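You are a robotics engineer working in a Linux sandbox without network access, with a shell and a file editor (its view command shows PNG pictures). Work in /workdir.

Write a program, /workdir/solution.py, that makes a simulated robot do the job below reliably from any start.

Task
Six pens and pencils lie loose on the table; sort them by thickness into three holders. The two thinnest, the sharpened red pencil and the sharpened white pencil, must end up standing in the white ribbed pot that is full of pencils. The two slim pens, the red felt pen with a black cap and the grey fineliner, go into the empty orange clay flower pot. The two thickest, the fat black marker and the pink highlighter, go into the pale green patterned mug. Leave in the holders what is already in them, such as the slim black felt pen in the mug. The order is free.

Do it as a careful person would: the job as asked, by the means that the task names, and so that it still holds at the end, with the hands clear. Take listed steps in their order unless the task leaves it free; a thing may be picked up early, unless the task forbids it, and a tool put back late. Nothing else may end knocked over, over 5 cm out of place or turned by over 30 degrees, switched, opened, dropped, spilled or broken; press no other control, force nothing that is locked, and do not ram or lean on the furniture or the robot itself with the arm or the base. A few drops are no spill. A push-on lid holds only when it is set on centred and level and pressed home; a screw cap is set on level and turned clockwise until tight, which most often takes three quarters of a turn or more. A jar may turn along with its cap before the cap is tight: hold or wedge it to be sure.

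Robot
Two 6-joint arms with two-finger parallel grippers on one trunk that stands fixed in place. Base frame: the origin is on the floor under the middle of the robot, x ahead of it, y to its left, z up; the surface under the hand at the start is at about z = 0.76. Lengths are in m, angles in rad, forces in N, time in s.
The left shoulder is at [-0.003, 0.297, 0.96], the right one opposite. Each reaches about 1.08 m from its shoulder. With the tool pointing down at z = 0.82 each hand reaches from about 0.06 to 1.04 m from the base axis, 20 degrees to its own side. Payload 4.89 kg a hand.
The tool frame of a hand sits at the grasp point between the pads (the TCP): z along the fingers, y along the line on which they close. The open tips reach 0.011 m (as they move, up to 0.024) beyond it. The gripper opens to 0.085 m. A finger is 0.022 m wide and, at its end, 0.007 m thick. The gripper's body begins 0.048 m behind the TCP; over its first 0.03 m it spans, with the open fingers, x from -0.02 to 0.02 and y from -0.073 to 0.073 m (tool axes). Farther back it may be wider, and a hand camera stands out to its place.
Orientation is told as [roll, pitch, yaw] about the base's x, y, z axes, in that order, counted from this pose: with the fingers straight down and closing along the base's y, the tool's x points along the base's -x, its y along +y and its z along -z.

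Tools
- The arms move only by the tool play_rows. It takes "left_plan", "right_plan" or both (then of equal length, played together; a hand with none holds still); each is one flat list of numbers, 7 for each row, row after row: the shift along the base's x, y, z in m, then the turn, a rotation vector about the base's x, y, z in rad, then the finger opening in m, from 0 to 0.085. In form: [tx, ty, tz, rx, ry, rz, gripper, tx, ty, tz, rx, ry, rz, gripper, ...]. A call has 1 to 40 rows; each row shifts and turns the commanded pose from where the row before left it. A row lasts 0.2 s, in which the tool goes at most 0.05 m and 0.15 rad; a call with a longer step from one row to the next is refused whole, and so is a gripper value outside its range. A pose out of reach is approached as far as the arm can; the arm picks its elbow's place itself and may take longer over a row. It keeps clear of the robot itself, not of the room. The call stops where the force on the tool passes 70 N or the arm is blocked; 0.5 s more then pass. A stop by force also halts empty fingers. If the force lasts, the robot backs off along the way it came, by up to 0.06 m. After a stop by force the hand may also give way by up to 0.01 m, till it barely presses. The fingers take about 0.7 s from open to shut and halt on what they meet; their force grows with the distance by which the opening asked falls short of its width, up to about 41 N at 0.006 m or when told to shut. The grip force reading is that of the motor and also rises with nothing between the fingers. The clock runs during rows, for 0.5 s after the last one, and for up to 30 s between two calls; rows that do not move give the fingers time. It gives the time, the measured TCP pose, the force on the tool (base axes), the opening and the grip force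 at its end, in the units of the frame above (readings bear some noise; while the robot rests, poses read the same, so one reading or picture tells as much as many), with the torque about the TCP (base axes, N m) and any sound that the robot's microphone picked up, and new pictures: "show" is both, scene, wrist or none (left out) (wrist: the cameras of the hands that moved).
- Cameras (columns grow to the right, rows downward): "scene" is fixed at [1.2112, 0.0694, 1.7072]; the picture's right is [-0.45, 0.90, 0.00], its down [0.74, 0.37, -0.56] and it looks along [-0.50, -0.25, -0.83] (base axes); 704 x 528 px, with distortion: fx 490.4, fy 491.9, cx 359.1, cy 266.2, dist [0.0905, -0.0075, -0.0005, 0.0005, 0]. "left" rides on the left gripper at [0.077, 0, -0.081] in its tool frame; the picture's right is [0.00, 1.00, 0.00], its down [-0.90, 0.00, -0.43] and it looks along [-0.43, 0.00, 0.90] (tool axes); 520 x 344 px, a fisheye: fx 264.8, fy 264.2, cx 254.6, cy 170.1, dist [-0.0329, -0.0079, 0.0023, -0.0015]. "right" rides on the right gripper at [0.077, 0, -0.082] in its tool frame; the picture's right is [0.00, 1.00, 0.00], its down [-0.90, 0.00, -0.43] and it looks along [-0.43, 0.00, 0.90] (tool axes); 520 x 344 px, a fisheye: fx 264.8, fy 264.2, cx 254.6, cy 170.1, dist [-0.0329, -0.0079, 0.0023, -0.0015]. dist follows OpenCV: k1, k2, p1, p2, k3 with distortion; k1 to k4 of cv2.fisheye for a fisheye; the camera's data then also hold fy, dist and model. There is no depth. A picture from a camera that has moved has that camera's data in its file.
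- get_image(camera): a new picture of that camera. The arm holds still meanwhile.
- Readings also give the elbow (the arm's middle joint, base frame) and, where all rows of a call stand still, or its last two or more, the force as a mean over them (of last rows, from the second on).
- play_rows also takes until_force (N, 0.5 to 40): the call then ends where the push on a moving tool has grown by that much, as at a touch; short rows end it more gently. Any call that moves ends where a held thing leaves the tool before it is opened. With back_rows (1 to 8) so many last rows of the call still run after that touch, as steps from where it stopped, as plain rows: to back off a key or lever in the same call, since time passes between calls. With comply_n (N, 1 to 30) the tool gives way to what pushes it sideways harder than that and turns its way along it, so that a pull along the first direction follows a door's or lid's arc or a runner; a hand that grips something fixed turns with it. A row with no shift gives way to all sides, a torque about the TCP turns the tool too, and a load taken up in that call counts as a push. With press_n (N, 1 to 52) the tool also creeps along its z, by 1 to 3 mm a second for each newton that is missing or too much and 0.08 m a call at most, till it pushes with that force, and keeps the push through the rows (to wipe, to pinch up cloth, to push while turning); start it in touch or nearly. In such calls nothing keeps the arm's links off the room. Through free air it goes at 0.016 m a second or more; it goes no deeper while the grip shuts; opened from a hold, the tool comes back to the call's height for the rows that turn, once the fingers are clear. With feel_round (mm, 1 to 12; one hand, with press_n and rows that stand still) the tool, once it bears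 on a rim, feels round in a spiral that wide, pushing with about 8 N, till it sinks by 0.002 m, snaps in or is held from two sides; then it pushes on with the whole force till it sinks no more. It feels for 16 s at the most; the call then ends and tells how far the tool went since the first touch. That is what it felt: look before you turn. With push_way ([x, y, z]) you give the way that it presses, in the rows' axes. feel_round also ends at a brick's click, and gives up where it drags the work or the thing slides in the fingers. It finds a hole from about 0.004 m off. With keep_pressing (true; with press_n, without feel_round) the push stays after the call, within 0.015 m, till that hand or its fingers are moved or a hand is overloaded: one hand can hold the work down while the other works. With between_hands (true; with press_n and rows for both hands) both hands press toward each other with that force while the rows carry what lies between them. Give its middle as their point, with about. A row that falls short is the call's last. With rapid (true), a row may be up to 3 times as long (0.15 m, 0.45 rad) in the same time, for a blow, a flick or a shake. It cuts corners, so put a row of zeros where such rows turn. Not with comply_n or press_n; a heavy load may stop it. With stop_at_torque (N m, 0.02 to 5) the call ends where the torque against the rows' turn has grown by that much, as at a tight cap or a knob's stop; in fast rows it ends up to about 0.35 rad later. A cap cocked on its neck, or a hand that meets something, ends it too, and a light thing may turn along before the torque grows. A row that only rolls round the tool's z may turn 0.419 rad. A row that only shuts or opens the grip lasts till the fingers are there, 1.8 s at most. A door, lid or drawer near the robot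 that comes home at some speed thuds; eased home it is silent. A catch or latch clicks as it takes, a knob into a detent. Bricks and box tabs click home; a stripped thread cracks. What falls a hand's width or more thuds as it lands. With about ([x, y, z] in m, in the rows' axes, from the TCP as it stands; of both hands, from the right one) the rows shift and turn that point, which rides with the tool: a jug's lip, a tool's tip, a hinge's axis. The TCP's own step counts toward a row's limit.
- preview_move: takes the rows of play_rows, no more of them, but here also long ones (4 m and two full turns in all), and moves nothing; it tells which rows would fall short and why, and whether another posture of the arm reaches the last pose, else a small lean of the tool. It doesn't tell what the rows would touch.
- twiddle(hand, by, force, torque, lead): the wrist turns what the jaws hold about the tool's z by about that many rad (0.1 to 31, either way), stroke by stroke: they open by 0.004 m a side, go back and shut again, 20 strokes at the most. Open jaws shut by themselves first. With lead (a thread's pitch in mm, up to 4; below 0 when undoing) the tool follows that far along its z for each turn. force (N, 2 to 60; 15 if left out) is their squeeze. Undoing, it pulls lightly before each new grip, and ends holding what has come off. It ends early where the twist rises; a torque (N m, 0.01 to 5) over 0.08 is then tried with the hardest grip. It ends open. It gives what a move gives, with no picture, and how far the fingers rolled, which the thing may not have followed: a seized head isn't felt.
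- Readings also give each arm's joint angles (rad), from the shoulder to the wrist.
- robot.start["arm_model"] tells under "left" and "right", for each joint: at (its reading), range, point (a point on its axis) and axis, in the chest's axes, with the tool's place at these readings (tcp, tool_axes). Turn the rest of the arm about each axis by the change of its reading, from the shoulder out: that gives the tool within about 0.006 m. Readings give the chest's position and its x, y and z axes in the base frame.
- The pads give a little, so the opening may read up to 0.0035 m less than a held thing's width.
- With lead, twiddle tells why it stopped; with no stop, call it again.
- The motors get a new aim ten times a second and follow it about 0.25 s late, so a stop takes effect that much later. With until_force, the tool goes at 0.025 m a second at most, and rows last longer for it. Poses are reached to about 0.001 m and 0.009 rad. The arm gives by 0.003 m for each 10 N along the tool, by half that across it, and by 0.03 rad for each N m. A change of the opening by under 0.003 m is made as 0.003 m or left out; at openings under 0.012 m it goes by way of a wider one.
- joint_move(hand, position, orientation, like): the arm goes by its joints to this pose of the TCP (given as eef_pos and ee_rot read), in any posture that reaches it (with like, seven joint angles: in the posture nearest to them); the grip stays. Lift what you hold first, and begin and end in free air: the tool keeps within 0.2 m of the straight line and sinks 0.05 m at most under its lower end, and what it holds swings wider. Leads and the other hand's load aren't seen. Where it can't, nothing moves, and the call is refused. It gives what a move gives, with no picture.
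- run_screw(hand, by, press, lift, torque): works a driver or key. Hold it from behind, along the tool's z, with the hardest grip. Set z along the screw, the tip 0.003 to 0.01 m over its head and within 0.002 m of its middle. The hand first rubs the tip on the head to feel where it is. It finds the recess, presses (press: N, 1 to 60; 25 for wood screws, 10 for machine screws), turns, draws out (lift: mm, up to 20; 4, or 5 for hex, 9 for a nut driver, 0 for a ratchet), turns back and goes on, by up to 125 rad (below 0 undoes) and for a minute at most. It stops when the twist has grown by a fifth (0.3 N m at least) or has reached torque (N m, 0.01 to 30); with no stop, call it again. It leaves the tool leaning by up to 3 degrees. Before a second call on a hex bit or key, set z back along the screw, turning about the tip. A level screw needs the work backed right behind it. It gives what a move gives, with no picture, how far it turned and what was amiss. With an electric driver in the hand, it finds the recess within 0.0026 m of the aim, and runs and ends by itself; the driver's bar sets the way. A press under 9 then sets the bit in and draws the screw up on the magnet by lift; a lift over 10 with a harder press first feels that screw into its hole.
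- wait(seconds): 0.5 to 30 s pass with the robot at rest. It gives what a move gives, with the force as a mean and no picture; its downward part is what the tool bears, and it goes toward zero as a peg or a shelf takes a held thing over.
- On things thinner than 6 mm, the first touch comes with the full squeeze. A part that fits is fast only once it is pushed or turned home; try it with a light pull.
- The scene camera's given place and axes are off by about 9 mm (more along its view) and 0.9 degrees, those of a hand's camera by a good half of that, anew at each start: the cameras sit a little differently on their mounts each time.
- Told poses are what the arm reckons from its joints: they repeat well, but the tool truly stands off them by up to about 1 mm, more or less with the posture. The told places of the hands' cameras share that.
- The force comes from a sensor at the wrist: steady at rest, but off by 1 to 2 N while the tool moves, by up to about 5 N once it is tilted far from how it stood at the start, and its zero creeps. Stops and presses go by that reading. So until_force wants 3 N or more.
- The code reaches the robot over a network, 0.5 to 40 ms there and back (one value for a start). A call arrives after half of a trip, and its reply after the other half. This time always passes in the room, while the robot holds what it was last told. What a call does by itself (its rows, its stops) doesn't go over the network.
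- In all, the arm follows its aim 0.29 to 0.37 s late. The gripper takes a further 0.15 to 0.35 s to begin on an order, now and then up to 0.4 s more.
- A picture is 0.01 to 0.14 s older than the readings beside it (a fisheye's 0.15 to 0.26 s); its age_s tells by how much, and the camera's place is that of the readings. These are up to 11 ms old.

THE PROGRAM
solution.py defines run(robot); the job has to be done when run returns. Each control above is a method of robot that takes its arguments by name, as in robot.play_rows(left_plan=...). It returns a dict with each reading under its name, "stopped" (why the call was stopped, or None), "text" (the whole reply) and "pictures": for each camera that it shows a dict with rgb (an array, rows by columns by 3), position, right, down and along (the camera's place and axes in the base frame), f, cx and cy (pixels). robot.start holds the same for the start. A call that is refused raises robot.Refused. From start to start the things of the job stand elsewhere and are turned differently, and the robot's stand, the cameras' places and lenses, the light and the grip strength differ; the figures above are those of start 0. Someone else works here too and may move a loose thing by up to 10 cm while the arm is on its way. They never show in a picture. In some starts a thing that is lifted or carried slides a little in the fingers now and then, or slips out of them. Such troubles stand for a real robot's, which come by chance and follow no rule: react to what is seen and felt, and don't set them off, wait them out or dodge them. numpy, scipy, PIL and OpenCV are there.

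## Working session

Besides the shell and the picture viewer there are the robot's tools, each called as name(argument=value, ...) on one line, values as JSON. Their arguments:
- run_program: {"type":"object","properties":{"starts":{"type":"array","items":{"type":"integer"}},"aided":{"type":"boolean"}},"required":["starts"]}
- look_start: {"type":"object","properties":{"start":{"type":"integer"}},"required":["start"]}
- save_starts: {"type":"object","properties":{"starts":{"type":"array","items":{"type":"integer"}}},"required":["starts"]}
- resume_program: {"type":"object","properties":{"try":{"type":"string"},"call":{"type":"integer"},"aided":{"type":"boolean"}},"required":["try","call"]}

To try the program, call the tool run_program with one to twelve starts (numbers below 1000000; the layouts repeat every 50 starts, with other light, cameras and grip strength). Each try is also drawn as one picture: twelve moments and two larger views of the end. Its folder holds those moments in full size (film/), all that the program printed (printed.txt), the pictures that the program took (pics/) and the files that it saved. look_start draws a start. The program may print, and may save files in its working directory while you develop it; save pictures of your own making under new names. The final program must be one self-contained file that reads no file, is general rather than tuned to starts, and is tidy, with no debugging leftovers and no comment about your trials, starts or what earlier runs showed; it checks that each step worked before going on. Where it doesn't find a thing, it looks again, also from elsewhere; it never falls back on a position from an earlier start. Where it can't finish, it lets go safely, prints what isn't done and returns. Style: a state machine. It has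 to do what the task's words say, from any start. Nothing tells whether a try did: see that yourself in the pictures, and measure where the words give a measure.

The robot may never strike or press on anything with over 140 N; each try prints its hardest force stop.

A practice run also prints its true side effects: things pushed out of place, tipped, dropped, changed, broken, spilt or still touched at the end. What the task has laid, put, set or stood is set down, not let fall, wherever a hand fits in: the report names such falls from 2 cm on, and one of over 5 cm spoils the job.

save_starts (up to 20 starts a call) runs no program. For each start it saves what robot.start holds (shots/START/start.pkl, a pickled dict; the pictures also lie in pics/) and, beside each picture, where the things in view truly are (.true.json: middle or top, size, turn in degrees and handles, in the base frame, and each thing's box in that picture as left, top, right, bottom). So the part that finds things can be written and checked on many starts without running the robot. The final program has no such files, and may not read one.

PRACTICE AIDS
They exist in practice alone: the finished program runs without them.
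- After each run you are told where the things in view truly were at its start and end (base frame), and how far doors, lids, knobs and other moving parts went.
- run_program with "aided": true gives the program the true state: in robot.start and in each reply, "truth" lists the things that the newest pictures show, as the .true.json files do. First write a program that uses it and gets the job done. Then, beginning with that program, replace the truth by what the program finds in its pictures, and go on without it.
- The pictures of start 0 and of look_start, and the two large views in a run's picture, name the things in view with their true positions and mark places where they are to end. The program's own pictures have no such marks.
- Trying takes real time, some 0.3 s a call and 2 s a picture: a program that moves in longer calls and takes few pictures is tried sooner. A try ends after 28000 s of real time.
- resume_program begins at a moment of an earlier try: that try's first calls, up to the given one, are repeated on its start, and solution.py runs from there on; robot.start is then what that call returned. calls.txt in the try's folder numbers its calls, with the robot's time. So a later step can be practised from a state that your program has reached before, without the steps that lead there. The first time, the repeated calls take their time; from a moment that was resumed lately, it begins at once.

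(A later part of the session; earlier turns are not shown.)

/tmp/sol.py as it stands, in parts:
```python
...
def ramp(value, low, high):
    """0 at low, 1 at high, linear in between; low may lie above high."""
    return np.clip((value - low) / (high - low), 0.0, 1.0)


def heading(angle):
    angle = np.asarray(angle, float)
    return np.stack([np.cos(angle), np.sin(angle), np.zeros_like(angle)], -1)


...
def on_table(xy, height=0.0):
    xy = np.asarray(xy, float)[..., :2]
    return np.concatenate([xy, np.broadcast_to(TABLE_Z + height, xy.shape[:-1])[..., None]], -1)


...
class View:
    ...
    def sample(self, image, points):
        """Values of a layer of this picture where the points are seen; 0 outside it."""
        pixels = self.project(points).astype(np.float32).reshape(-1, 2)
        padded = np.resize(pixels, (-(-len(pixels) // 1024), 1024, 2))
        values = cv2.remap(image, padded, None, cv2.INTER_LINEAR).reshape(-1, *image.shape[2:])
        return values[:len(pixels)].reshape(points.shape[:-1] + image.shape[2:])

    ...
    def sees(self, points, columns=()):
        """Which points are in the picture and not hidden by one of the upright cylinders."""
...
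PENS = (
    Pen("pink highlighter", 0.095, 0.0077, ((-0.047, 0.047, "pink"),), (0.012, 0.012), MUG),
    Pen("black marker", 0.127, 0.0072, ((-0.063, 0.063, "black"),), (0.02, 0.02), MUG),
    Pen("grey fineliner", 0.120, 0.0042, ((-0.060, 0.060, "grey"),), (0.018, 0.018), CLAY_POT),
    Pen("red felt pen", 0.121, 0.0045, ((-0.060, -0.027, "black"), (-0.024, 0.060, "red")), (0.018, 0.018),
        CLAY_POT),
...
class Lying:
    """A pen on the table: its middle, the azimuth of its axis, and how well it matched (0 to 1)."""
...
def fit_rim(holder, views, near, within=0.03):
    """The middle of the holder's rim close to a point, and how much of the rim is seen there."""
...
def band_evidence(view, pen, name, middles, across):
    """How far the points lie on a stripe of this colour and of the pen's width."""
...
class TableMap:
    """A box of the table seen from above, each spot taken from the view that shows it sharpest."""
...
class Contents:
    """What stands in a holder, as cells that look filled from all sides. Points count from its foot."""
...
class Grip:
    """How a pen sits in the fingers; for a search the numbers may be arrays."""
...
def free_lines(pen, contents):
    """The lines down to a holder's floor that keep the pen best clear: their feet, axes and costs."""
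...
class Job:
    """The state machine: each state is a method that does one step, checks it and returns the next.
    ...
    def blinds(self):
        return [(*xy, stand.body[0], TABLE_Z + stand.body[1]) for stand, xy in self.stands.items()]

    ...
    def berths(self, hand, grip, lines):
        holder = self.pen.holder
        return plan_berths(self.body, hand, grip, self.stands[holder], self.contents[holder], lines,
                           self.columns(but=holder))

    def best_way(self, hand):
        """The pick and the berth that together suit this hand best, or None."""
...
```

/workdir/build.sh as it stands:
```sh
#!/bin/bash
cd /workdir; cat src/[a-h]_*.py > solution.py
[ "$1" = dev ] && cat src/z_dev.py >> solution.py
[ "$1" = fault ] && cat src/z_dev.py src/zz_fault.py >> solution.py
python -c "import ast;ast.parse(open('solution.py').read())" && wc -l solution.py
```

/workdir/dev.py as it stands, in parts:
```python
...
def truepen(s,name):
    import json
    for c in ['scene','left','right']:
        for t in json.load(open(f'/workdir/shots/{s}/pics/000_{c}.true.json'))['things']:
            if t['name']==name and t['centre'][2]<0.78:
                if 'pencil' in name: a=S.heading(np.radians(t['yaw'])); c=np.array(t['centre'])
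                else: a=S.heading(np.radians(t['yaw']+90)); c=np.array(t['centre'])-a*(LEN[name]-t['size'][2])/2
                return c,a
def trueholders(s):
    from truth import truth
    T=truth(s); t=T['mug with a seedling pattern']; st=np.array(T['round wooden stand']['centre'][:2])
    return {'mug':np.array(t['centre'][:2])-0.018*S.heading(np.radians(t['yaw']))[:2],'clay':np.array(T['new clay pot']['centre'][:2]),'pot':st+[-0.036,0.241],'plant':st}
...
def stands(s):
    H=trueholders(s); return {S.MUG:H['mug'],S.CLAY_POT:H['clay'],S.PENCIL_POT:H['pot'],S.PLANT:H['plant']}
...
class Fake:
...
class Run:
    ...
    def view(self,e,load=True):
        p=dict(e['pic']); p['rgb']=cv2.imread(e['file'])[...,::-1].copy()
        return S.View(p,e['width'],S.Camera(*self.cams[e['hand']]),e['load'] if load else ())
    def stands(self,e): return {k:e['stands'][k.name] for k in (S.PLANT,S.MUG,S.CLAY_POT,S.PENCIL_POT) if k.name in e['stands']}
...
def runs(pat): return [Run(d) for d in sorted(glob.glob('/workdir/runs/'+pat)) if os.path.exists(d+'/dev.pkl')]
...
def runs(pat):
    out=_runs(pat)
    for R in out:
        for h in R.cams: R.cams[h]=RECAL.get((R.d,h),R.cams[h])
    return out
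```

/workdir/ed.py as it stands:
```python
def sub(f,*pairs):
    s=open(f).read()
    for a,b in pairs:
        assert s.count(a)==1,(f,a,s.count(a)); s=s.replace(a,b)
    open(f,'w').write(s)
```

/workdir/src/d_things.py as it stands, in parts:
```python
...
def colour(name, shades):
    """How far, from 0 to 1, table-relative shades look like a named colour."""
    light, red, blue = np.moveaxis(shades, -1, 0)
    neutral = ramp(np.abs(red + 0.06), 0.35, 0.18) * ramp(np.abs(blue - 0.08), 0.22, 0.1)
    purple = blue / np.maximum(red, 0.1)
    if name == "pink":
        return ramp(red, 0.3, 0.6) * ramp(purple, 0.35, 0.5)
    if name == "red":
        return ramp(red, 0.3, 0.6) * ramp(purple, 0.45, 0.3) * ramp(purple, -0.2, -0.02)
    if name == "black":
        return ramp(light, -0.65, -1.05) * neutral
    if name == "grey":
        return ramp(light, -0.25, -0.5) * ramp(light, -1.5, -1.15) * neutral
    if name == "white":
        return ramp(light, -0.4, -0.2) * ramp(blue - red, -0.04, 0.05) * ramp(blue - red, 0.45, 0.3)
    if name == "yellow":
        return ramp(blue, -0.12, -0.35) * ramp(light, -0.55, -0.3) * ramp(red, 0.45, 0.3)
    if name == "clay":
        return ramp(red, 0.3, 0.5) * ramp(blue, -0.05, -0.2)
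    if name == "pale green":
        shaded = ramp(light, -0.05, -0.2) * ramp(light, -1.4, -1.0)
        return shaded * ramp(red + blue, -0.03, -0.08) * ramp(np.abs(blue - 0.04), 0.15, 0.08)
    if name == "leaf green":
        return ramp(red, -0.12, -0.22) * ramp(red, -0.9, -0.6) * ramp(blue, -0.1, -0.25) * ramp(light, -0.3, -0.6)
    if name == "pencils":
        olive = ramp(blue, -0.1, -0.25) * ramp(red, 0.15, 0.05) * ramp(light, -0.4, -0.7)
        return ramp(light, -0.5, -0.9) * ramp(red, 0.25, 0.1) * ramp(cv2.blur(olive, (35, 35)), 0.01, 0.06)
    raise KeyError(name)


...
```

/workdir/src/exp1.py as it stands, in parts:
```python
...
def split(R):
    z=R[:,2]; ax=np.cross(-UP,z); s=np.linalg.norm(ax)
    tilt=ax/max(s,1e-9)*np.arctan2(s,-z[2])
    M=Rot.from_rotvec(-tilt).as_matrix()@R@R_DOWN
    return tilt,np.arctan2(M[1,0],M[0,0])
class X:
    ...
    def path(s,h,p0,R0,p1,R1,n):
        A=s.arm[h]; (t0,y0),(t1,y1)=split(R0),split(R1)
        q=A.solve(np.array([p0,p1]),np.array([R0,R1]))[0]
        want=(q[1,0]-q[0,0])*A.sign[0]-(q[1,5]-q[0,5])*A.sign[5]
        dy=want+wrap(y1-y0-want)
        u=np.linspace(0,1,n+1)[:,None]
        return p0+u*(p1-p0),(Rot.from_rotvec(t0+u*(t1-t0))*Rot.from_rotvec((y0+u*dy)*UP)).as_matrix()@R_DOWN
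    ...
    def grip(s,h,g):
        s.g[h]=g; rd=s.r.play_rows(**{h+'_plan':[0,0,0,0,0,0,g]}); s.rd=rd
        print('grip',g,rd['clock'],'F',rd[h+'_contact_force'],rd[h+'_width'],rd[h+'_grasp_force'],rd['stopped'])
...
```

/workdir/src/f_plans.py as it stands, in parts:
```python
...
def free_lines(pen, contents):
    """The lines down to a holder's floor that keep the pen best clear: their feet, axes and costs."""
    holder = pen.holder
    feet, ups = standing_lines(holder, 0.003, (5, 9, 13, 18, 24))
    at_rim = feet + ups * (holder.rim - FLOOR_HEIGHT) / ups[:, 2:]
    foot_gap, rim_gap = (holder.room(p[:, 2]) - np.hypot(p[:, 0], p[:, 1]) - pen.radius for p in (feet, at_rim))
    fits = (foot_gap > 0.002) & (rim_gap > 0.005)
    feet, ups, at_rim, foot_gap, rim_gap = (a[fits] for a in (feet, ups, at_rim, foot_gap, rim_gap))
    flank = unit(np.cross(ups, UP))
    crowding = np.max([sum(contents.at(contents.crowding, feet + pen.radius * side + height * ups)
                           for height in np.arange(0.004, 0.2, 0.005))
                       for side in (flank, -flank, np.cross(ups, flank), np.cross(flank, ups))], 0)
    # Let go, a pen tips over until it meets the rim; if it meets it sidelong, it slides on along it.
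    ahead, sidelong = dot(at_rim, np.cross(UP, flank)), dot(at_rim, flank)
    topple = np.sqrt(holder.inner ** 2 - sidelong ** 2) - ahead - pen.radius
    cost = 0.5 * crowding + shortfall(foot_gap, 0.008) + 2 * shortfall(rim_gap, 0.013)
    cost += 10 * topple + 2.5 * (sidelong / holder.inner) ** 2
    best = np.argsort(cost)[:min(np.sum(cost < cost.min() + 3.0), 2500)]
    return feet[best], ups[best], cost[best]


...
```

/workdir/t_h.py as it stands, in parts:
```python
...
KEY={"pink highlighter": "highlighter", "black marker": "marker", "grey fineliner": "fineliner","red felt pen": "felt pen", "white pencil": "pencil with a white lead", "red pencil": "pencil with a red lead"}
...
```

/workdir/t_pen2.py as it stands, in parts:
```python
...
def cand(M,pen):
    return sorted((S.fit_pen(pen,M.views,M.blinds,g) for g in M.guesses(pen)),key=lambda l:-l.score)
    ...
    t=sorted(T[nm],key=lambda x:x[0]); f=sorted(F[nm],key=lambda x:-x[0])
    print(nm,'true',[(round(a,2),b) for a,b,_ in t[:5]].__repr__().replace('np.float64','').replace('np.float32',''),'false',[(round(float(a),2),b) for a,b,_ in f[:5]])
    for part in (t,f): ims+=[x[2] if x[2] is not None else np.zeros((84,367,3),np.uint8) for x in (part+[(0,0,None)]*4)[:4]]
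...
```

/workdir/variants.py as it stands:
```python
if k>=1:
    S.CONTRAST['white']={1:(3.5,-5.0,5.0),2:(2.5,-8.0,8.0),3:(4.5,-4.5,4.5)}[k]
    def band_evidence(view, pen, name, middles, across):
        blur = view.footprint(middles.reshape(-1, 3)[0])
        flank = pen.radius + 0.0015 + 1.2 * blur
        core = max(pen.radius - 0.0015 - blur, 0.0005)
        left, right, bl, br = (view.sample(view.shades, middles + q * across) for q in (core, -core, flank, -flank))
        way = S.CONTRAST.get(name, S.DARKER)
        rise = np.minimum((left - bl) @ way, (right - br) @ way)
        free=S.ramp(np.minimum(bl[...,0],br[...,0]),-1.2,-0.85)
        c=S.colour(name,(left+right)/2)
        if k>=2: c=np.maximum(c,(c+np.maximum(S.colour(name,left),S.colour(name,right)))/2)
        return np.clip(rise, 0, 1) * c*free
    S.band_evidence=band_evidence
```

```bash
cd /workdir; sed -n 1,26p runs/018_start24015/trace.txt | cut -c1-140; for s in 25016 28020; do echo; sed -n '3p;7p;9p;13,27p' runs/018_start$s/trace.txt | cut -c1-140; done; grep "approach" runs/017_start23014/trace.txt | cut -c1-120; cat t_h.py
```

```text
[17|24s] survey None -> choose (11.3s) highlighter:0.99 marker:0.94 fineliner:1.01 pen:1.00 pencil:0.85 pencil:1.02 {'potted plant': [0.94, 
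[23|40s] choose pink highlighter -> plan (0.5s) rim 0.75 off 0.0
[23|40s] plan pink highlighter -> recover (5.1s) 
[26|48s] recover pink highlighter -> survey (0.0s) highlighter:0.00(no [ 0.43 -0.28])
[43|73s] survey pink highlighter -> choose (3.7s) highlighter:0.99 marker:0.92 fineliner:1.00 pen:1.00 pencil:0.78 pencil:1.01 {'potted plan
[51|97s] choose pink highlighter -> plan (0.5s) rim 0.74 off 0.0
[51|97s] plan pink highlighter -> approach (2.7s) right a32 end1 skew-0.14
[56|108s] approach pink highlighter -> pinch (0.2s) highlighter:0.98 highlighter:1.02
[61|115s] pinch pink highlighter -> sight (0.0s) short -1.5
[63|122s] sight pink highlighter -> carry (0.2s) give 0.2 y 0.2 m 1.00 rim 0.71 off 0.5
[64|124s] carry pink highlighter -> aim (0.6s) cost 2.84 up [-0.08  0.04  1.  ]
[66|126s] aim pink highlighter -> lower (0.1s) give 0.2 y 0.4 m 1.00 rim 0.71 off 0.5
[67|133s] lower pink highlighter -> release (0.0s) short -3.2
[70|139s] release pink highlighter -> confirm (0.0s) 
[76|146s] confirm pink highlighter -> choose (0.5s) rim 0.81 off 0.0 new 0.99
[76|146s] choose black marker -> plan (0.0s) 
[76|146s] plan black marker -> approach (2.2s) right a32 end1 skew0.14
[81|159s] approach black marker -> pinch (0.2s) marker:0.90 marker:0.91
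[86|166s] pinch black marker -> sight (0.0s) short -1.4
[88|173s] sight black marker -> carry (0.2s) give -0.2 y -0.7 m 0.97 rim 0.75 off 1.4
[89|176s] carry black marker -> aim (0.5s) cost 4.16 up [-0.08 -0.04  1.  ]
[91|177s] aim black marker -> lower (0.1s) give -0.2 y -0.3 m 0.89 rim 0.74 off 1.1
[92|185s] lower black marker -> release (0.0s) short -2.7
[95|190s] release black marker -> confirm (0.0s) 
[101|198s] confirm black marker -> choose (0.5s) rim 0.86 off 0.0 new 0.93
[107|204s] choose grey fineliner -> plan (0.5s) rim 0.78 off 0.0

[23|41s] plan pink highlighter -> approach (1.8s) right a45 end0 skew0.14
[36|68s] carry pink highlighter -> aim (0.6s) cost 6.09 up [0.07 0.14 0.99]
[39|76s] lower pink highlighter -> release (0.0s) short -0.7
[48|89s] plan black marker -> approach (2.4s) right a32 end1 skew0.0
[53|102s] approach black marker -> pinch (0.3s) marker:1.02 marker:0.99
[58|108s] pinch black marker -> sight (0.0s) short -1.1
[60|112s] sight black marker -> carry (0.2s) give -5.7 y 0.0 m 0.85 rim 0.72 off 1.0
[61|114s] carry black marker -> aim (0.5s) cost 4.27 up [-0.04 -0.08  1.  ]
[63|116s] aim black marker -> lower (0.1s) give -0.2 y -0.6 m 0.88 rim 0.74 off 1.5
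[65|122s] lower black marker -> recover (0.0s) short 48.0
[65|122s] recover black marker -> sight (0.0s) 
[67|124s] sight black marker -> carry (0.2s) give -2.7 y -0.2 m 0.86 rim 0.73 off 0.0
[68|127s] carry black marker -> aim (0.5s) cost 4.98 up [-0.09  0.    1.  ]
[70|128s] aim black marker -> lower (0.1s) give -6.7 y 0.4 m 0.94 rim 0.73 off 0.5
[71|135s] lower black marker -> release (0.0s) short -2.8
[74|140s] release black marker -> confirm (0.0s) 
[80|154s] confirm black marker -> choose (0.5s) rim 0.85 off 0.5 new 0.88
[86|160s] choose grey fineliner -> plan (0.5s) rim 0.78 off 0.5

[23|45s] plan pink highlighter -> approach (2.7s) right a38 end1 skew0.0
[36|69s] carry pink highlighter -> aim (0.7s) cost 5.72 up [-0.04  0.15  0.99]
[39|77s] lower pink highlighter -> release (0.0s) short 1.8
[48|91s] plan black marker -> approach (2.2s) right a45 end1 skew0.0
[53|101s] approach black marker -> pinch (0.2s) marker:1.02 marker:0.99
[58|108s] pinch black marker -> sight (0.0s) short -1.4
[60|112s] sight black marker -> carry (0.2s) give -0.2 y 1.1 m 0.87 rim 0.71 off 1.1
[61|115s] carry black marker -> aim (0.6s) cost 4.38 up [ 0.08 -0.04  1.  ]
[63|116s] aim black marker -> lower (0.1s) give -0.2 y 0.8 m 0.89 rim 0.64 off 2.1
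[65|123s] lower black marker -> recover (0.0s) short 41.0
[65|123s] recover black marker -> sight (0.0s) 
[67|125s] sight black marker -> carry (0.2s) give -0.2 y 0.7 m 0.86 rim 0.66 off 1.6
[68|127s] carry black marker -> aim (0.4s) cost 4.79 up [-0.08  0.04  1.  ]
[70|128s] aim black marker -> lower (0.1s) give -0.2 y 1.7 m 0.91 rim 0.60 off 0.5
[71|135s] lower black marker -> release (0.0s) short 1.2
[74|140s] release black marker -> confirm (0.0s) 
[80|150s] confirm black marker -> choose (0.5s) rim 0.82 off 0.7 new 0.84
[86|157s] choose grey fineliner -> plan (0.5s) rim 0.79 off 0.0
[23|43s] plan pink highlighter -> approach (2.9s) right a38 end0 skew0.0
[28|53s] approach pink highlighter -> pinch (0.2s) highlighter:1.02 highlighter:1.02
[49|99s] plan black marker -> approach (2.6s) right a38 end0 skew0.0
[54|111s] approach black marker -> pinch (0.3s) marker:1.02 marker:1.02
[80|153s] plan grey fineliner -> approach (0.7s) right a45 end0 skew0.0
[85|162s] approach grey fineliner -> pinch (0.2s) fineliner:1.01 fineliner:0.99
[105|198s] plan red felt pen -> approach (0.7s) right a45 end0 skew0.0
[110|206s] approach red felt pen -> pinch (0.2s) pen:1.02 pen:1.02
[141|262s] plan white pencil -> approach (0.7s) left a45 end1 skew0.0
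[146|273s] approach white pencil -> pinch (0.2s) pencil:1.02 pencil:0.77
[171|318s] plan red pencil -> approach (2.6s) left a55 end0 skew0.0
[176|332s] approach red pencil -> pinch (0.2s) pencil:1.02 pencil:1.02
from dev import *
import sys,re
KEY={"pink highlighter": "highlighter", "black marker": "marker", "grey fineliner": "fineliner","red felt pen": "felt pen", "white pencil": "pencil with a white lead", "red pencil": "pencil with a red lead"}
def things(e): 
    T=e['truth'] or []
    return T if isinstance(T,list) else T['things']
def err(e,nm,g=None):
    P=S.Pose(*e['pose']); g=g or S.Grip(BYNAME[nm],*e['grip']); mid=g.point(g.pen.length/2)
    T=[(np.array(t['centre'])-P.p)@P.R-mid for t in things(e) if t['name']==KEY[nm]]
    if not T: return None
    d=min(T,key=np.linalg.norm); s,c=np.sin(g.angle),np.cos(g.angle)
    return np.array([d@[s,0,c],d@[c,0,-s],d[1]])*1e3
if __name__=='__main__':
  for R in [R for a in sys.argv[1:] for R in runs(a)]:
    row=[]; tr=open(R.d+'/trace.txt').read()
    for nm in list(KEY)[4:]:
        out=[err(e,nm) for e in R.looks if e['pen']==nm and e['state'] in('pinch','aim','lower') and e['grip']]
        f=lambda d:'-' if d is None else f'{d[0]:.0f},{d[1]:.0f},{d[2]:.1f}'
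        row.append(re.findall(rf'plan {nm} -> approach \S+ (.*)',tr)[-1]+' '+' / '.join(f(d) for d in out))
    print(R.s,' | '.join(row))
```

```bash
cd /workdir; cat > t_x.py <<'E'
from t_pen2 import *
np.set_printoptions(precision=2,suppress=True,linewidth=220)
R=runs('017_start23014')[0]; pen=BYNAME['white pencil']; c,a=truepen(14,KEY[pen.name])
e=[e for e in R.looks if e['state']=='approach' and e['pen']==pen.name][1]; v=R.view(e)
M=S.TableMap([v],blinds(stands(14)),c[:2]-.22,c[:2]+.22); l=cand(M,pen)[0]; print(l)
al=S.heading(l.azimuth); ac=np.cross(S.UP,al)
for a0,a1,nm in pen.bands:
    st=np.arange(a0+.001,a1,.003); P=S.on_table(l.xy,pen.radius)+st[:,None]*al
    print(nm,S.band_evidence(v,pen,nm,P,ac),v.sees(P).astype(int))
cv2.imwrite('v/x.png',cv2.resize(bgr(v),None,fx=2,fy=2))
E
python3 t_x.py
cat > t_y.py <<'E'
from t_pen2 import *
R=runs('018_start24015')[0]; J=S.Job(Fake(15)); pen=BYNAME['pink highlighter']; h=pen.holder
L=[e for e in R.looks if e['state']=='choose'][:3]; V=[R.view(e) for e in L]; st=R.stands(L[-1]); print({k.name:x for k,x in st.items()}, trueholders(15))
J.stands=dict(st); J.stands[h]=S.fit_rim(h,V,st[h],.01)[0]; J.contents[h]=S.Contents(h,J.stands[h],V); J.pen=pen
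for pen in S.PENS[:2]:
  J.pen=pen; lines=S.free_lines(pen,J.contents[h]); print(pen.name,len(lines[0]),lines[2][[0,-1]])
  for hand in S.SIDE:
    for deg in (20,26,32,38,45,55,65,78,90):
        b=J.berths(hand,S.Grip(pen,np.radians(deg),pen.length-pen.tails[0]),lines)
        if b: print(hand,deg,len(b),round(b[0].cost,2),b[0].up.round(2),b[0].side.round(2))
print(sorted((round(trueholders(s)['mug'][0],3),round(trueholders(s)['mug'][1]-trueholders(s)['plant'][1],3),round(trueholders(s)['plant'][0],3),s) for s in range(40))[-10:])
E
python3 t_y.py | sed 's/np.float64//g'
```

```text
Lying(xy=array([0.31, 0.3 ]), azimuth=np.float64(2.2614280275926286), score=np.float64(0.7756450768984419))
yellow [0.46 0.34 0.33 0.51] [1 1 1 1]
white [0.72 0.67 0.66 0.72 0.86 0.89 0.92 0.99 1.   1.   1.   1.   1.   1.   1.   1.   1.   1.   1.   1.   1.   1.   1.   1.   1.   1.   1.   1.   1.   1.   1.   1.   1.   1.  ] [1 1 1 1 1 1 1 1 1 1 1 1 1 1 1 1 1 1 1 1 1 1 1 1 1 1 1 1 1 1 1 1 1 1]
{'potted plant': array([0.9401, 0.1005]), 'mug': array([ 1.0365, -0.112 ]), 'clay pot': array([ 0.7955, -0.2485]), 'white ribbed pot': array([0.899 , 0.3385])} {'mug': array([ 1.0348, -0.1108]), 'clay': array([ 0.796, -0.248]), 'pot': array([0.899, 0.338]), 'plant': array([0.935, 0.097])}
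pink highlighter 2500 [0.4669 1.411 ]
right 20 5 3.14 [-0.15  0.03  0.99] [-0.85 -0.51 -0.12]
right 26 9 2.8 [-0.04 -0.08  1.  ] [-0.97 -0.25 -0.06]
black marker 2500 [0.4371 1.3151]
right 20 40 0.92 [-0.15 -0.03  0.99] [-0.95 -0.26 -0.16]
right 26 40 0.88 [-0.09  0.    1.  ] [-0.96 -0.26 -0.08]
right 32 40 0.9 [-0.08 -0.04  1.  ] [-0.96 -0.26 -0.08]
right 38 40 0.92 [-0.04  0.08  1.  ] [-0.71 -0.71  0.02]
right 45 40 0.96 [-0.04  0.08  1.  ] [-0.71 -0.71  0.02]
right 55 40 1.45 [0.01 0.16 0.99] [-0.5  -0.85  0.14]
right 65 19 3.98 [-0.11  0.29  0.95] [-0.3  -0.92  0.24]
[((0.957), (-0.188), (0.935), 30), ((0.958), (-0.178), (0.935), 16), ((0.963), (-0.24), (0.885), 25), ((0.983), (-0.209), (0.935), 29), ((1.002), (-0.212), (0.885), 37), ((1.008), (-0.195), (0.885), 3), ((1.013), (-0.203), (0.885), 21), ((1.035), (-0.208), (0.935), 15), ((1.051), (-0.222), (0.935), 22), ((1.052), (-0.212), (0.885), 26)]
```

View /workdir/v/x.png

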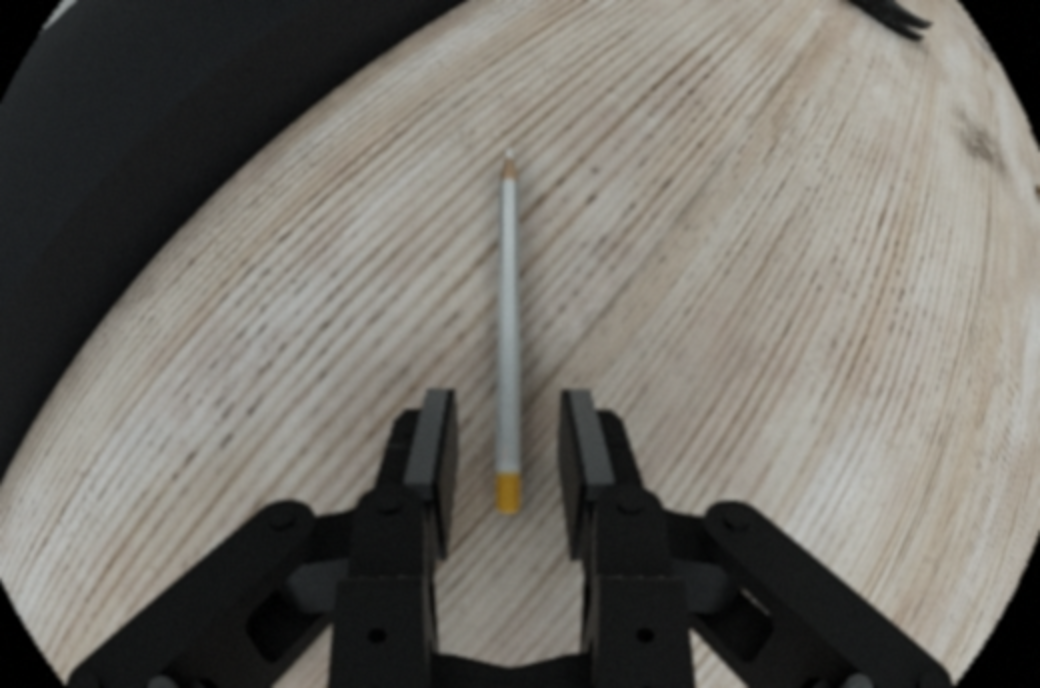

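```bash
cd /workdir; cat >> t_x.py <<'E'
print(v.sample(v.shades,S.on_table(l.xy,pen.radius)+np.arange(-.065,-.03,.003)[:,None]*al).T)
E
python3 t_x.py | tail -3
cat > t_far.py <<'E'
from t_pen2 import *
from multiprocessing import Pool
class Tab:
    def free_space(s,*a): return None
    def at(s,l,xy,outside=0): return np.ones(xy.shape[:-1])
def job(d):
    R=runs(d)[0]; h=S.MUG; out=[]
    for pen,state in ((S.PENS[0],'choose'),(S.PENS[1],'confirm')):
        L=[e for e in R.looks if e['state']==state and e['pen']==S.PENS[0].name][:3]; V=[R.view(e) for e in L]
        K=S.Contents(h,S.fit_rim(h,V,stands(R.s%50)[h],.01)[0],V)
        if pen is S.PENS[1]: K=S.Contents(h,S.fit_rim(h,V,stands(R.s%50)[h],.01)[0],V,K0)
        K0=K
        for s in map(int,os.environ.get('L','15,26').split(',')):
            J=S.Job(Fake(s)); J.stands=stands(s); J.stands[h]=J.stands[h]+[.01,0]; J.contents[h]=K; J.pen=pen; J.maps[pen]=Tab()
            c,a=truepen(s,KEY[pen.name]); J.lying[pen]=S.Lying(c[:2],np.arctan2(a[1],a[0]),1.); t=time.process_time()
            w=J.best_way('right'); out.append(f"{w[1].cost:.1f}/a{np.degrees(w[0].grip.angle):.0f}({time.process_time()-t:.0f}s)" if w else 'NONE')
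    return R.s,out
if __name__=='__main__':
    D=[os.path.basename(R.d) for a in sys.argv[1:] for R in runs(a)]
    with Pool(2) as p:
        for r in p.map(job,D): print(*r)
E
python3 t_far.py '01[678]*'
```

```text
[[-0.41 -0.43 -0.42 -0.4  -0.18 -0.24 -0.24 -0.24 -0.22 -0.2  -0.19 -0.17]
 [ 0.22  0.22  0.22  0.16 -0.07 -0.05 -0.06 -0.08 -0.08 -0.08 -0.08 -0.08]
 [-0.91 -0.94 -0.92 -0.59  0.04  0.05  0.05  0.06  0.06  0.06  0.06  0.06]]
14003 ['4.2/a38(3s)', '3.9/a32(3s)', '2.4/a45(3s)', '2.5/a45(2s)']
15004 ['5.9/a38(3s)', '5.9/a38(3s)', '7.0/a38(2s)', '7.2/a45(2s)']
16005 ['5.5/a38(3s)', '5.0/a32(3s)', '5.4/a45(3s)', '5.4/a45(2s)']
17006 ['3.9/a45(3s)', '3.1/a32(3s)', '2.9/a32(3s)', '3.8/a45(2s)']
18007 ['4.7/a45(3s)', '4.6/a38(3s)', '2.9/a32(3s)', '3.4/a45(2s)']
19008 ['5.6/a45(3s)', '5.2/a45(3s)', '3.6/a38(3s)', '3.8/a45(2s)']
20010 ['5.5/a38(3s)', '5.7/a38(3s)', '6.6/a38(3s)', '6.8/a45(2s)']
21012 ['5.0/a38(3s)', '5.3/a45(3s)', '3.9/a38(3s)', '4.1/a45(2s)']
22013 ['7.1/a45(3s)', '4.8/a32(3s)', '4.6/a45(3s)', '4.5/a45(2s)']
23014 ['6.0/a38(3s)', '5.9/a38(3s)', '3.7/a45(3s)', '3.7/a45(2s)']
24015 ['NONE', 'NONE', '4.2/a32(3s)', '4.9/a38(2s)']
25016 ['8.2/a38(3s)', '8.2/a38(3s)', '5.4/a38(3s)', '5.5/a38(2s)']
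26017 ['4.8/a38(3s)', '5.0/a38(3s)', '5.2/a45(3s)', '5.2/a45(2s)']
27019 ['4.1/a32(3s)', '4.1/a32(3s)', '4.7/a38(3s)', '4.9/a45(2s)']
28020 ['7.6/a45(3s)', '6.7/a32(3s)', '4.6/a38(3s)', '4.6/a55(2s)']
```

```bash
cd /workdir; python3 - <<'E'
from ed import sub
sub('src/f_plans.py',('''    best = np.argsort(cost)[:min(np.sum(cost < cost.min() + 3.0), 2500)]
    return feet[best], ups[best], cost[best]
''','''    ranked = np.argsort(cost)[:np.sum(cost < cost.min() + 5.0)]
    chosen = ranked[np.unique(np.geomspace(1, len(ranked), 8000).astype(int)) - 1]
    return feet[chosen], ups[chosen], cost[chosen]
'''),
('''    """The lines down to a holder's floor that keep the pen best clear: their feet, axes and costs."""''',
'''    """Lines down to a holder's floor, as feet, axes and costs: all of the clearest, ever fewer of the rest."""'''))
sub('src/d_things.py',('''ramp(blue, -0.12, -0.35) * ramp(light, -0.55, -0.3) * ramp(red, 0.45, 0.3)''','''ramp(blue, -0.12, -0.35) * ramp(light - 0.3 * np.minimum(blue + 0.35, 0), -0.55, -0.3) * ramp(red, 0.45, 0.3)'''))
E
python3 -c "
import numpy as np
for n in (5000,15000,30000): print(len(np.unique(np.geomspace(1,n,8000).astype(int))))"
python3 t_far.py '01[678]*'
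```

```text
2509
3237
3611
14003 ['4.2/a38(3s)', '3.9/a32(3s)', '2.4/a45(3s)', '2.5/a45(2s)']
15004 ['5.9/a38(3s)', '5.9/a38(3s)', '7.0/a38(3s)', '7.2/a45(2s)']
16005 ['5.5/a38(3s)', '5.0/a32(3s)', '5.4/a45(3s)', '5.4/a45(2s)']
17006 ['3.4/a38(3s)', '3.4/a38(3s)', '2.9/a32(3s)', '3.8/a45(2s)']
18007 ['4.4/a38(3s)', '4.6/a38(3s)', '2.9/a32(3s)', '3.4/a45(3s)']
19008 ['5.6/a45(3s)', '5.2/a45(3s)', '3.6/a38(3s)', '3.8/a45(3s)']
20010 ['5.5/a38(3s)', '5.7/a38(3s)', '6.6/a38(3s)', '6.8/a45(2s)']
21012 ['5.0/a38(3s)', '5.3/a45(3s)', '3.9/a38(3s)', '4.1/a45(2s)']
22013 ['5.1/a38(3s)', '4.1/a32(4s)', '4.6/a45(3s)', '4.5/a45(2s)']
23014 ['4.6/a38(3s)', '4.8/a32(3s)', '3.7/a45(3s)', '3.7/a45(2s)']
24015 ['4.0/a38(3s)', '4.2/a38(3s)', '4.2/a32(3s)', '4.9/a38(2s)']
25016 ['5.7/a38(3s)', '5.8/a38(3s)', '5.4/a38(3s)', '5.5/a38(2s)']
26017 ['4.8/a38(3s)', '5.0/a38(3s)', '5.0/a38(3s)', '5.3/a45(3s)']
27019 ['4.7/a38(3s)', '4.1/a32(3s)', '4.7/a38(3s)', '4.9/a45(2s)']
28020 ['7.6/a45(3s)', '7.3/a38(3s)', '4.6/a38(3s)', '4.6/a55(2s)']
```

```bash
cd /workdir; python3 - <<'E'
from ed import sub
sub('src/d_things.py',('ramp(light - 0.3 * np.minimum(blue + 0.35, 0), -0.55, -0.3)','ramp(light - 0.3 * blue, -0.45, -0.2)'))
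E
python3 t_x.py | head -1; echo > variants.py; J=2 P=white python3 t_pen3.py 0; ./build.sh dev
```

```text
Lying(xy=array([0.32, 0.3 ]), azimuth=np.float64(2.2627851704497717), score=np.float64(0.9829480414597129))
0 white pencil confirmfalse [(0.1, 9), (0.09, 11), (0.04, 30323), (0.04, 2222), (0.0, 500525)]
0 white pencil false [(0.24, 13002), (0.12, 8038), (0.1, 11000), (0.09, 11), (0.08, 13002)]
0 white pencil near [(0.92, 5035), (0.95, 5035), (0.96, 121), (0.98, 2222), (0.99, 627)]
0 white pencil nearfalse [(0.0, 500525), (0.0, 500525), (0.0, 30323), (0.0, 30323), (0.0, 30323)]
0 white pencil true [(0.49, 5035), (0.51, 7037), (0.54, 7037), (0.75, 627), (0.76, 627)]
1632 solution.py
```

run_program(starts=[29026,30015,31022,32031,33037])

```text
start 29026: the program ran to its end; ended at 402 s after 222 calls; force stops 0; side effects: none; picture: runs/019_start29026/film.png
truly, at the start (base frame, m): pencil with a red lead middle [0.498, 0.416, 0.764], turned 108.0 degrees; pencil pot top [0.849, 0.288, 0.767], turned -90.0 degrees; round wooden stand middle [0.885, 0.047, 0.787], turned -90.0 degrees; pencil with a white lead middle [0.58, 0.271, 0.763], turned 22.0 degrees; marker middle [0.414, -0.2, 0.767], turned -90.0 degrees; mug with a seedling pattern middle [1.049, -0.183, 0.809], turned -100.0 degrees; highlighter middle [0.394, -0.33, 0.768], turned -90.0 degrees; felt pen middle [0.405, 0.05, 0.765], turned -90.0 degrees; new clay pot middle [0.757, -0.156, 0.81], turned 58.0 degrees; fineliner middle [0.335, -0.07, 0.764], turned -90.0 degrees; pencil with a black lead middle [0.812, 0.268, 0.834], turned 9.0 degrees; pencil with a sky blue lead middle [0.82, 0.324, 0.843], turned 131.0 degrees; pencil with a dark grey lead middle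 [0.814, 0.277, 0.825], turned 13.0 degrees; pencil with a violet lead middle [0.827, 0.328, 0.842], turned 112.0 degrees; hb graphite pencil middle [0.825, 0.25, 0.839], turned -130.0 degrees; nine-b graphite pencil middle [0.817, 0.287, 0.825], turned -166.0 degrees
truly, at the end (base frame, m): pencil with a red lead middle [0.86, 0.335, 0.849], turned 102.0 degrees; pencil pot top [0.849, 0.288, 0.767], turned -90.0 degrees; round wooden stand middle [0.885, 0.047, 0.787], turned -90.0 degrees; pencil with a white lead middle [0.854, 0.328, 0.828], turned -82.0 degrees; marker middle [1.026, -0.178, 0.844], turned -62.0 degrees; mug with a seedling pattern middle [1.049, -0.183, 0.809], turned -100.0 degrees; highlighter middle [1.062, -0.173, 0.828], turned -45.0 degrees; felt pen middle [0.772, -0.127, 0.831], turned -16.0 degrees; new clay pot middle [0.757, -0.156, 0.81], turned 58.0 degrees; fineliner middle [0.746, -0.137, 0.826], turned 28.0 degrees; rubber mallet middle [0.32, -0.541, 0.779], turned -90.0 degrees; claw hammer middle [0.351, 0.775, 0.773], turned -90.0 degrees; rubber stamp middle [0.5, -0.6, 0.799], turned -90.0 degrees; ink pad middle [0.505, -0.507, 0.766], turned 0.0 degrees; ink pad lid middle [0.505, -0.433, 0.762], turned to 180.0 degrees (shut 0.0, open 180.0); twig plant label middle [0.613, 0.597, 0.766], turned -158.0 degrees
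truly, parts that move: ink pad lid turns from 0 (shut) to 180 (open) degrees: 180 at the start, 180 to 180 on the way, 180 at the end; front left nail slides from 0 (shut) to 20 (open) mm: 0 at the start, 0 to 0 on the way, 0 at the end; back left nail slides from 0 (shut) to 20 (open) mm: 0 at the start, 0 to 0 on the way, 0 at the end
states 65 tries [1, 1, 1, 1, 1, 1]

start 30015: the program ran to its end; ended at 400 s after 220 calls; force stops 0; side effects: none; picture: runs/019_start30015/film.png
truly, at the start (base frame, m): pencil with a red lead middle [0.736, 0.447, 0.764], turned -62.0 degrees; pencil pot top [0.899, 0.338, 0.767], turned -90.0 degrees; round wooden stand middle [0.935, 0.097, 0.787], turned -90.0 degrees; pencil with a white lead middle [0.345, 0.25, 0.763], turned 175.0 degrees; marker middle [0.464, -0.15, 0.767], turned -90.0 degrees; mug with a seedling pattern middle [1.017, -0.108, 0.809], turned 171.0 degrees; highlighter middle [0.444, -0.28, 0.768], turned -90.0 degrees; felt pen middle [0.455, 0.1, 0.765], turned -90.0 degrees; new clay pot middle [0.796, -0.248, 0.81], turned 118.0 degrees; fineliner middle [0.385, -0.02, 0.764], turned -90.0 degrees; mount board card middle [0.565, -0.26, 0.761], turned -87.0 degrees; marker cap middle [0.413, -0.15, 0.768], turned -90.0 degrees; highlighter cap middle [0.409, -0.28, 0.768], turned -90.0 degrees; ink pad lid middle [0.555, -0.383, 0.762], turned to 180.0 degrees (shut 0.0, open 180.0); felt pen cap middle [0.407, 0.1, 0.765], turned -90.0 degrees; front left viola flower middle [0.879, 0.101, 0.978], turned -90.0 degrees
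truly, at the end (base frame, m): pencil with a red lead middle [0.903, 0.386, 0.847], turned -87.0 degrees; pencil pot top [0.899, 0.338, 0.767], turned -90.0 degrees; round wooden stand middle [0.935, 0.097, 0.787], turned -90.0 degrees; pencil with a white lead middle [0.913, 0.379, 0.831], turned -98.0 degrees; marker middle [1.004, -0.114, 0.844], turned -71.0 degrees; mug with a seedling pattern middle [1.017, -0.108, 0.809], turned 171.0 degrees; highlighter middle [1.035, -0.12, 0.828], turned -74.0 degrees; felt pen middle [0.769, -0.232, 0.831], turned 59.0 degrees; new clay pot middle [0.796, -0.248, 0.81], turned 118.0 degrees; fineliner middle [0.769, -0.264, 0.83], turned 134.0 degrees; rubber mallet middle [0.37, -0.491, 0.779], turned -90.0 degrees; claw hammer middle [0.401, 0.825, 0.773], turned -90.0 degrees; rubber stamp middle [0.55, -0.55, 0.799], turned -90.0 degrees; ink pad middle [0.555, -0.457, 0.766], turned 0.0 degrees; ink pad lid middle [0.555, -0.383, 0.762], turned to 180.0 degrees (shut 0.0, open 180.0)
truly, parts that move: ink pad lid turns from 0 (shut) to 180 (open) degrees: 180 at the start, 180 to 180 on the way, 180 at the end; front left nail slides from 0 (shut) to 20 (open) mm: 0 at the start, 0 to 0 on the way, 0 at the end; back left nail slides from 0 (shut) to 20 (open) mm: 0 at the start, 0 to 0 on the way, 0 at the end
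states 65 tries [1, 1, 1, 1, 1, 1]

start 31022: the program ran to its end; ended at 407 s after 221 calls; force stops 0; side effects: none; picture: runs/019_start31022/film.png
truly, at the start (base frame, m): pencil with a red lead middle [0.538, 0.41, 0.764], turned 130.0 degrees; pencil pot top [0.899, 0.288, 0.767], turned -90.0 degrees; round wooden stand middle [0.935, 0.047, 0.787], turned -90.0 degrees; pencil with a white lead middle [0.717, 0.336, 0.763], turned -126.0 degrees; marker middle [0.464, -0.2, 0.767], turned -90.0 degrees; mug with a seedling pattern middle [1.037, -0.186, 0.809], turned -142.0 degrees; highlighter middle [0.444, -0.33, 0.768], turned -90.0 degrees; felt pen middle [0.455, 0.05, 0.765], turned -90.0 degrees; new clay pot middle [0.787, -0.194, 0.81], turned 121.0 degrees; fineliner middle [0.385, -0.07, 0.764], turned -90.0 degrees; mount board card middle [0.565, -0.31, 0.761], turned -87.0 degrees; marker cap middle [0.413, -0.2, 0.768], turned -90.0 degrees; scribbled paper sheet middle [0.619, -0.034, 0.76], its own corners [[0.539, 0.066, 0.76], [0.551, -0.143, 0.76], [0.699, -0.135, 0.76], [0.687, 0.075, 0.76]], 100% lying open; highlighter cap middle [0.409, -0.33, 0.768], turned -90.0 degrees; right-hand viola flower middle [0.899, -0.008, 0.99], turned -90.0 degrees; ink pad lid middle [0.555, -0.433, 0.762], turned to 180.0 degrees (shut 0.0, open 180.0)
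truly, at the end (base frame, m): pencil with a red lead middle [0.91, 0.33, 0.852], turned 52.0 degrees; pencil pot top [0.899, 0.288, 0.767], turned -90.0 degrees; round wooden stand middle [0.935, 0.047, 0.787], turned -90.0 degrees; pencil with a white lead middle [0.913, 0.328, 0.83], turned 74.0 degrees; marker middle [1.033, -0.178, 0.844], turned -55.0 degrees; mug with a seedling pattern middle [1.037, -0.186, 0.809], turned -142.0 degrees; highlighter middle [1.057, -0.184, 0.828], turned -38.0 degrees; felt pen middle [0.81, -0.217, 0.831], turned -136.0 degrees; new clay pot middle [0.787, -0.194, 0.81], turned 121.0 degrees; fineliner middle [0.759, -0.188, 0.828], turned 75.0 degrees; rubber mallet middle [0.37, -0.541, 0.779], turned -90.0 degrees; claw hammer middle [0.401, 0.775, 0.773], turned -90.0 degrees; rubber stamp middle [0.55, -0.6, 0.799], turned -90.0 degrees; ink pad middle [0.555, -0.507, 0.766], turned 0.0 degrees; ink pad lid middle [0.555, -0.433, 0.762], turned to 180.0 degrees (shut 0.0, open 180.0)
truly, parts that move: ink pad lid turns from 0 (shut) to 180 (open) degrees: 180 at the start, 180 to 180 on the way, 180 at the end; front left nail slides from 0 (shut) to 20 (open) mm: 0 at the start, 0 to 0 on the way, 0 at the end; back left nail slides from 0 (shut) to 20 (open) mm: 0 at the start, 0 to 0 on the way, 0 at the end
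states 65 tries [1, 1, 1, 1, 1, 1]

start 32031: the program ran to its end; ended at 408 s after 222 calls; force stops 0; side effects: none; picture: runs/019_start32031/film.png
truly, at the start (base frame, m): pencil with a red lead middle [0.653, 0.17, 0.764], turned -23.0 degrees; pencil pot top [0.849, 0.338, 0.767], turned -90.0 degrees; round wooden stand middle [0.885, 0.097, 0.787], turned -90.0 degrees; pencil with a white lead middle [0.411, 0.295, 0.763], turned -66.0 degrees; marker middle [0.414, -0.15, 0.767], turned -90.0 degrees; mug with a seedling pattern middle [0.85, -0.098, 0.809], turned -155.0 degrees; highlighter middle [0.394, -0.28, 0.768], turned -90.0 degrees; felt pen middle [0.405, 0.1, 0.765], turned -90.0 degrees; new clay pot middle [0.764, -0.291, 0.81], turned -51.0 degrees; fineliner middle [0.335, -0.02, 0.764], turned -90.0 degrees; front left viola flower middle [0.829, 0.101, 0.978], turned -90.0 degrees; mount board card middle [0.515, -0.26, 0.761], turned -87.0 degrees; lowest front viola flower middle [0.818, 0.081, 0.958], turned -90.0 degrees; felt pen cap middle [0.357, 0.1, 0.765], turned -90.0 degrees; marker cap middle [0.363, -0.15, 0.768], turned -90.0 degrees; high middle viola flower middle [0.862, 0.08, 1.011], turned -90.0 degrees
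truly, at the end (base frame, m): pencil with a red lead middle [0.854, 0.386, 0.846], turned -92.0 degrees; pencil pot top [0.849, 0.338, 0.767], turned -90.0 degrees; round wooden stand middle [0.885, 0.097, 0.787], turned -90.0 degrees; pencil with a white lead middle [0.863, 0.379, 0.831], turned 79.0 degrees; marker middle [0.875, -0.105, 0.844], turned 16.0 degrees; mug with a seedling pattern middle [0.85, -0.098, 0.809], turned -155.0 degrees; felt pen middle [0.772, -0.322, 0.831], turned -164.0 degrees; new clay pot middle [0.764, -0.291, 0.81], turned -51.0 degrees; fineliner middle [0.74, -0.278, 0.828], turned 60.0 degrees; rubber mallet middle [0.32, -0.491, 0.779], turned -90.0 degrees; rubber stamp middle [0.5, -0.55, 0.799], turned -90.0 degrees; claw hammer middle [0.351, 0.825, 0.773], turned -90.0 degrees; ink pad middle [0.505, -0.457, 0.766], turned 0.0 degrees; ink pad lid middle [0.505, -0.383, 0.762], turned to 180.0 degrees (shut 0.0, open 180.0); twig plant label middle [0.613, 0.647, 0.766], turned -158.0 degrees; shavings tray middle [0.55, -0.82, 0.79], turned -90.0 degrees
truly, parts that move: ink pad lid turns from 0 (shut) to 180 (open) degrees: 180 at the start, 180 to 180 on the way, 180 at the end; front right nail slides from 0 (shut) to 20 (open) mm: 0 at the start, 0 to 0 on the way, 0 at the end; front left nail slides from 0 (shut) to 20 (open) mm: 0 at the start, 0 to 0 on the way, 0 at the end
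states 65 tries [1, 1, 1, 1, 1, 1]

start 33037: the program ran to its end; ended at 412 s after 222 calls; force stops 0; side effects: none; picture: runs/019_start33037/film.png
truly, at the start (base frame, m): pencil with a red lead middle [0.658, 0.409, 0.764], turned 25.0 degrees; pencil pot top [0.849, 0.238, 0.767], turned -90.0 degrees; round wooden stand middle [0.885, -0.003, 0.787], turned -90.0 degrees; pencil with a white lead middle [0.469, 0.206, 0.763], turned 126.0 degrees; marker middle [0.414, -0.25, 0.767], turned -90.0 degrees; mug with a seedling pattern middle [1.02, -0.217, 0.809], turned -7.0 degrees; highlighter middle [0.394, -0.38, 0.768], turned -90.0 degrees; felt pen middle [0.405, 0.0, 0.765], turned -90.0 degrees; new clay pot middle [0.763, -0.399, 0.81], turned 69.0 degrees; fineliner middle [0.335, -0.12, 0.764], turned -90.0 degrees; mount board card middle [0.515, -0.36, 0.761], turned -87.0 degrees; front left viola flower middle [0.829, 0.001, 0.978], turned -90.0 degrees; lowest front viola flower middle [0.818, -0.019, 0.958], turned -90.0 degrees; ink pad lid middle [0.505, -0.483, 0.762], turned to 180.0 degrees (shut 0.0, open 180.0); pencil with a black lead middle [0.812, 0.218, 0.834], turned 9.0 degrees; pencil with a dark grey lead middle [0.814, 0.227, 0.825], turned 13.0 degrees
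truly, at the end (base frame, m): pencil with a red lead middle [0.855, 0.281, 0.852], turned 65.0 degrees; pencil pot top [0.849, 0.238, 0.767], turned -90.0 degrees; round wooden stand middle [0.885, -0.003, 0.787], turned -90.0 degrees; pencil with a white lead middle [0.86, 0.279, 0.831], turned 92.0 degrees; marker middle [1.02, -0.19, 0.844], turned -46.0 degrees; mug with a seedling pattern middle [1.02, -0.217, 0.809], turned -7.0 degrees; highlighter middle [1.028, -0.216, 0.827], turned -91.0 degrees; felt pen middle [0.738, -0.417, 0.831], turned 120.0 degrees; new clay pot middle [0.763, -0.399, 0.81], turned 69.0 degrees; fineliner middle [0.736, -0.384, 0.83], turned 60.0 degrees; rubber mallet middle [0.32, -0.591, 0.779], turned -90.0 degrees; claw hammer middle [0.351, 0.725, 0.773], turned -90.0 degrees; rubber stamp middle [0.5, -0.65, 0.799], turned -90.0 degrees; ink pad middle [0.505, -0.557, 0.766], turned 0.0 degrees; ink pad lid middle [0.505, -0.483, 0.762], turned to 180.0 degrees (shut 0.0, open 180.0); twig plant label middle [0.612, 0.547, 0.766], turned -158.0 degrees
truly, parts that move: ink pad lid turns from 0 (shut) to 180 (open) degrees: 180 at the start, 180 to 180 on the way, 180 at the end; front left nail slides from 0 (shut) to 20 (open) mm: 0 at the start, 0 to 0 on the way, 0 at the end; back left nail slides from 0 (shut) to 20 (open) mm: 0 at the start, 0 to 0 on the way, 0 at the end
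states 65 tries [1, 1, 1, 1, 1, 1]
```

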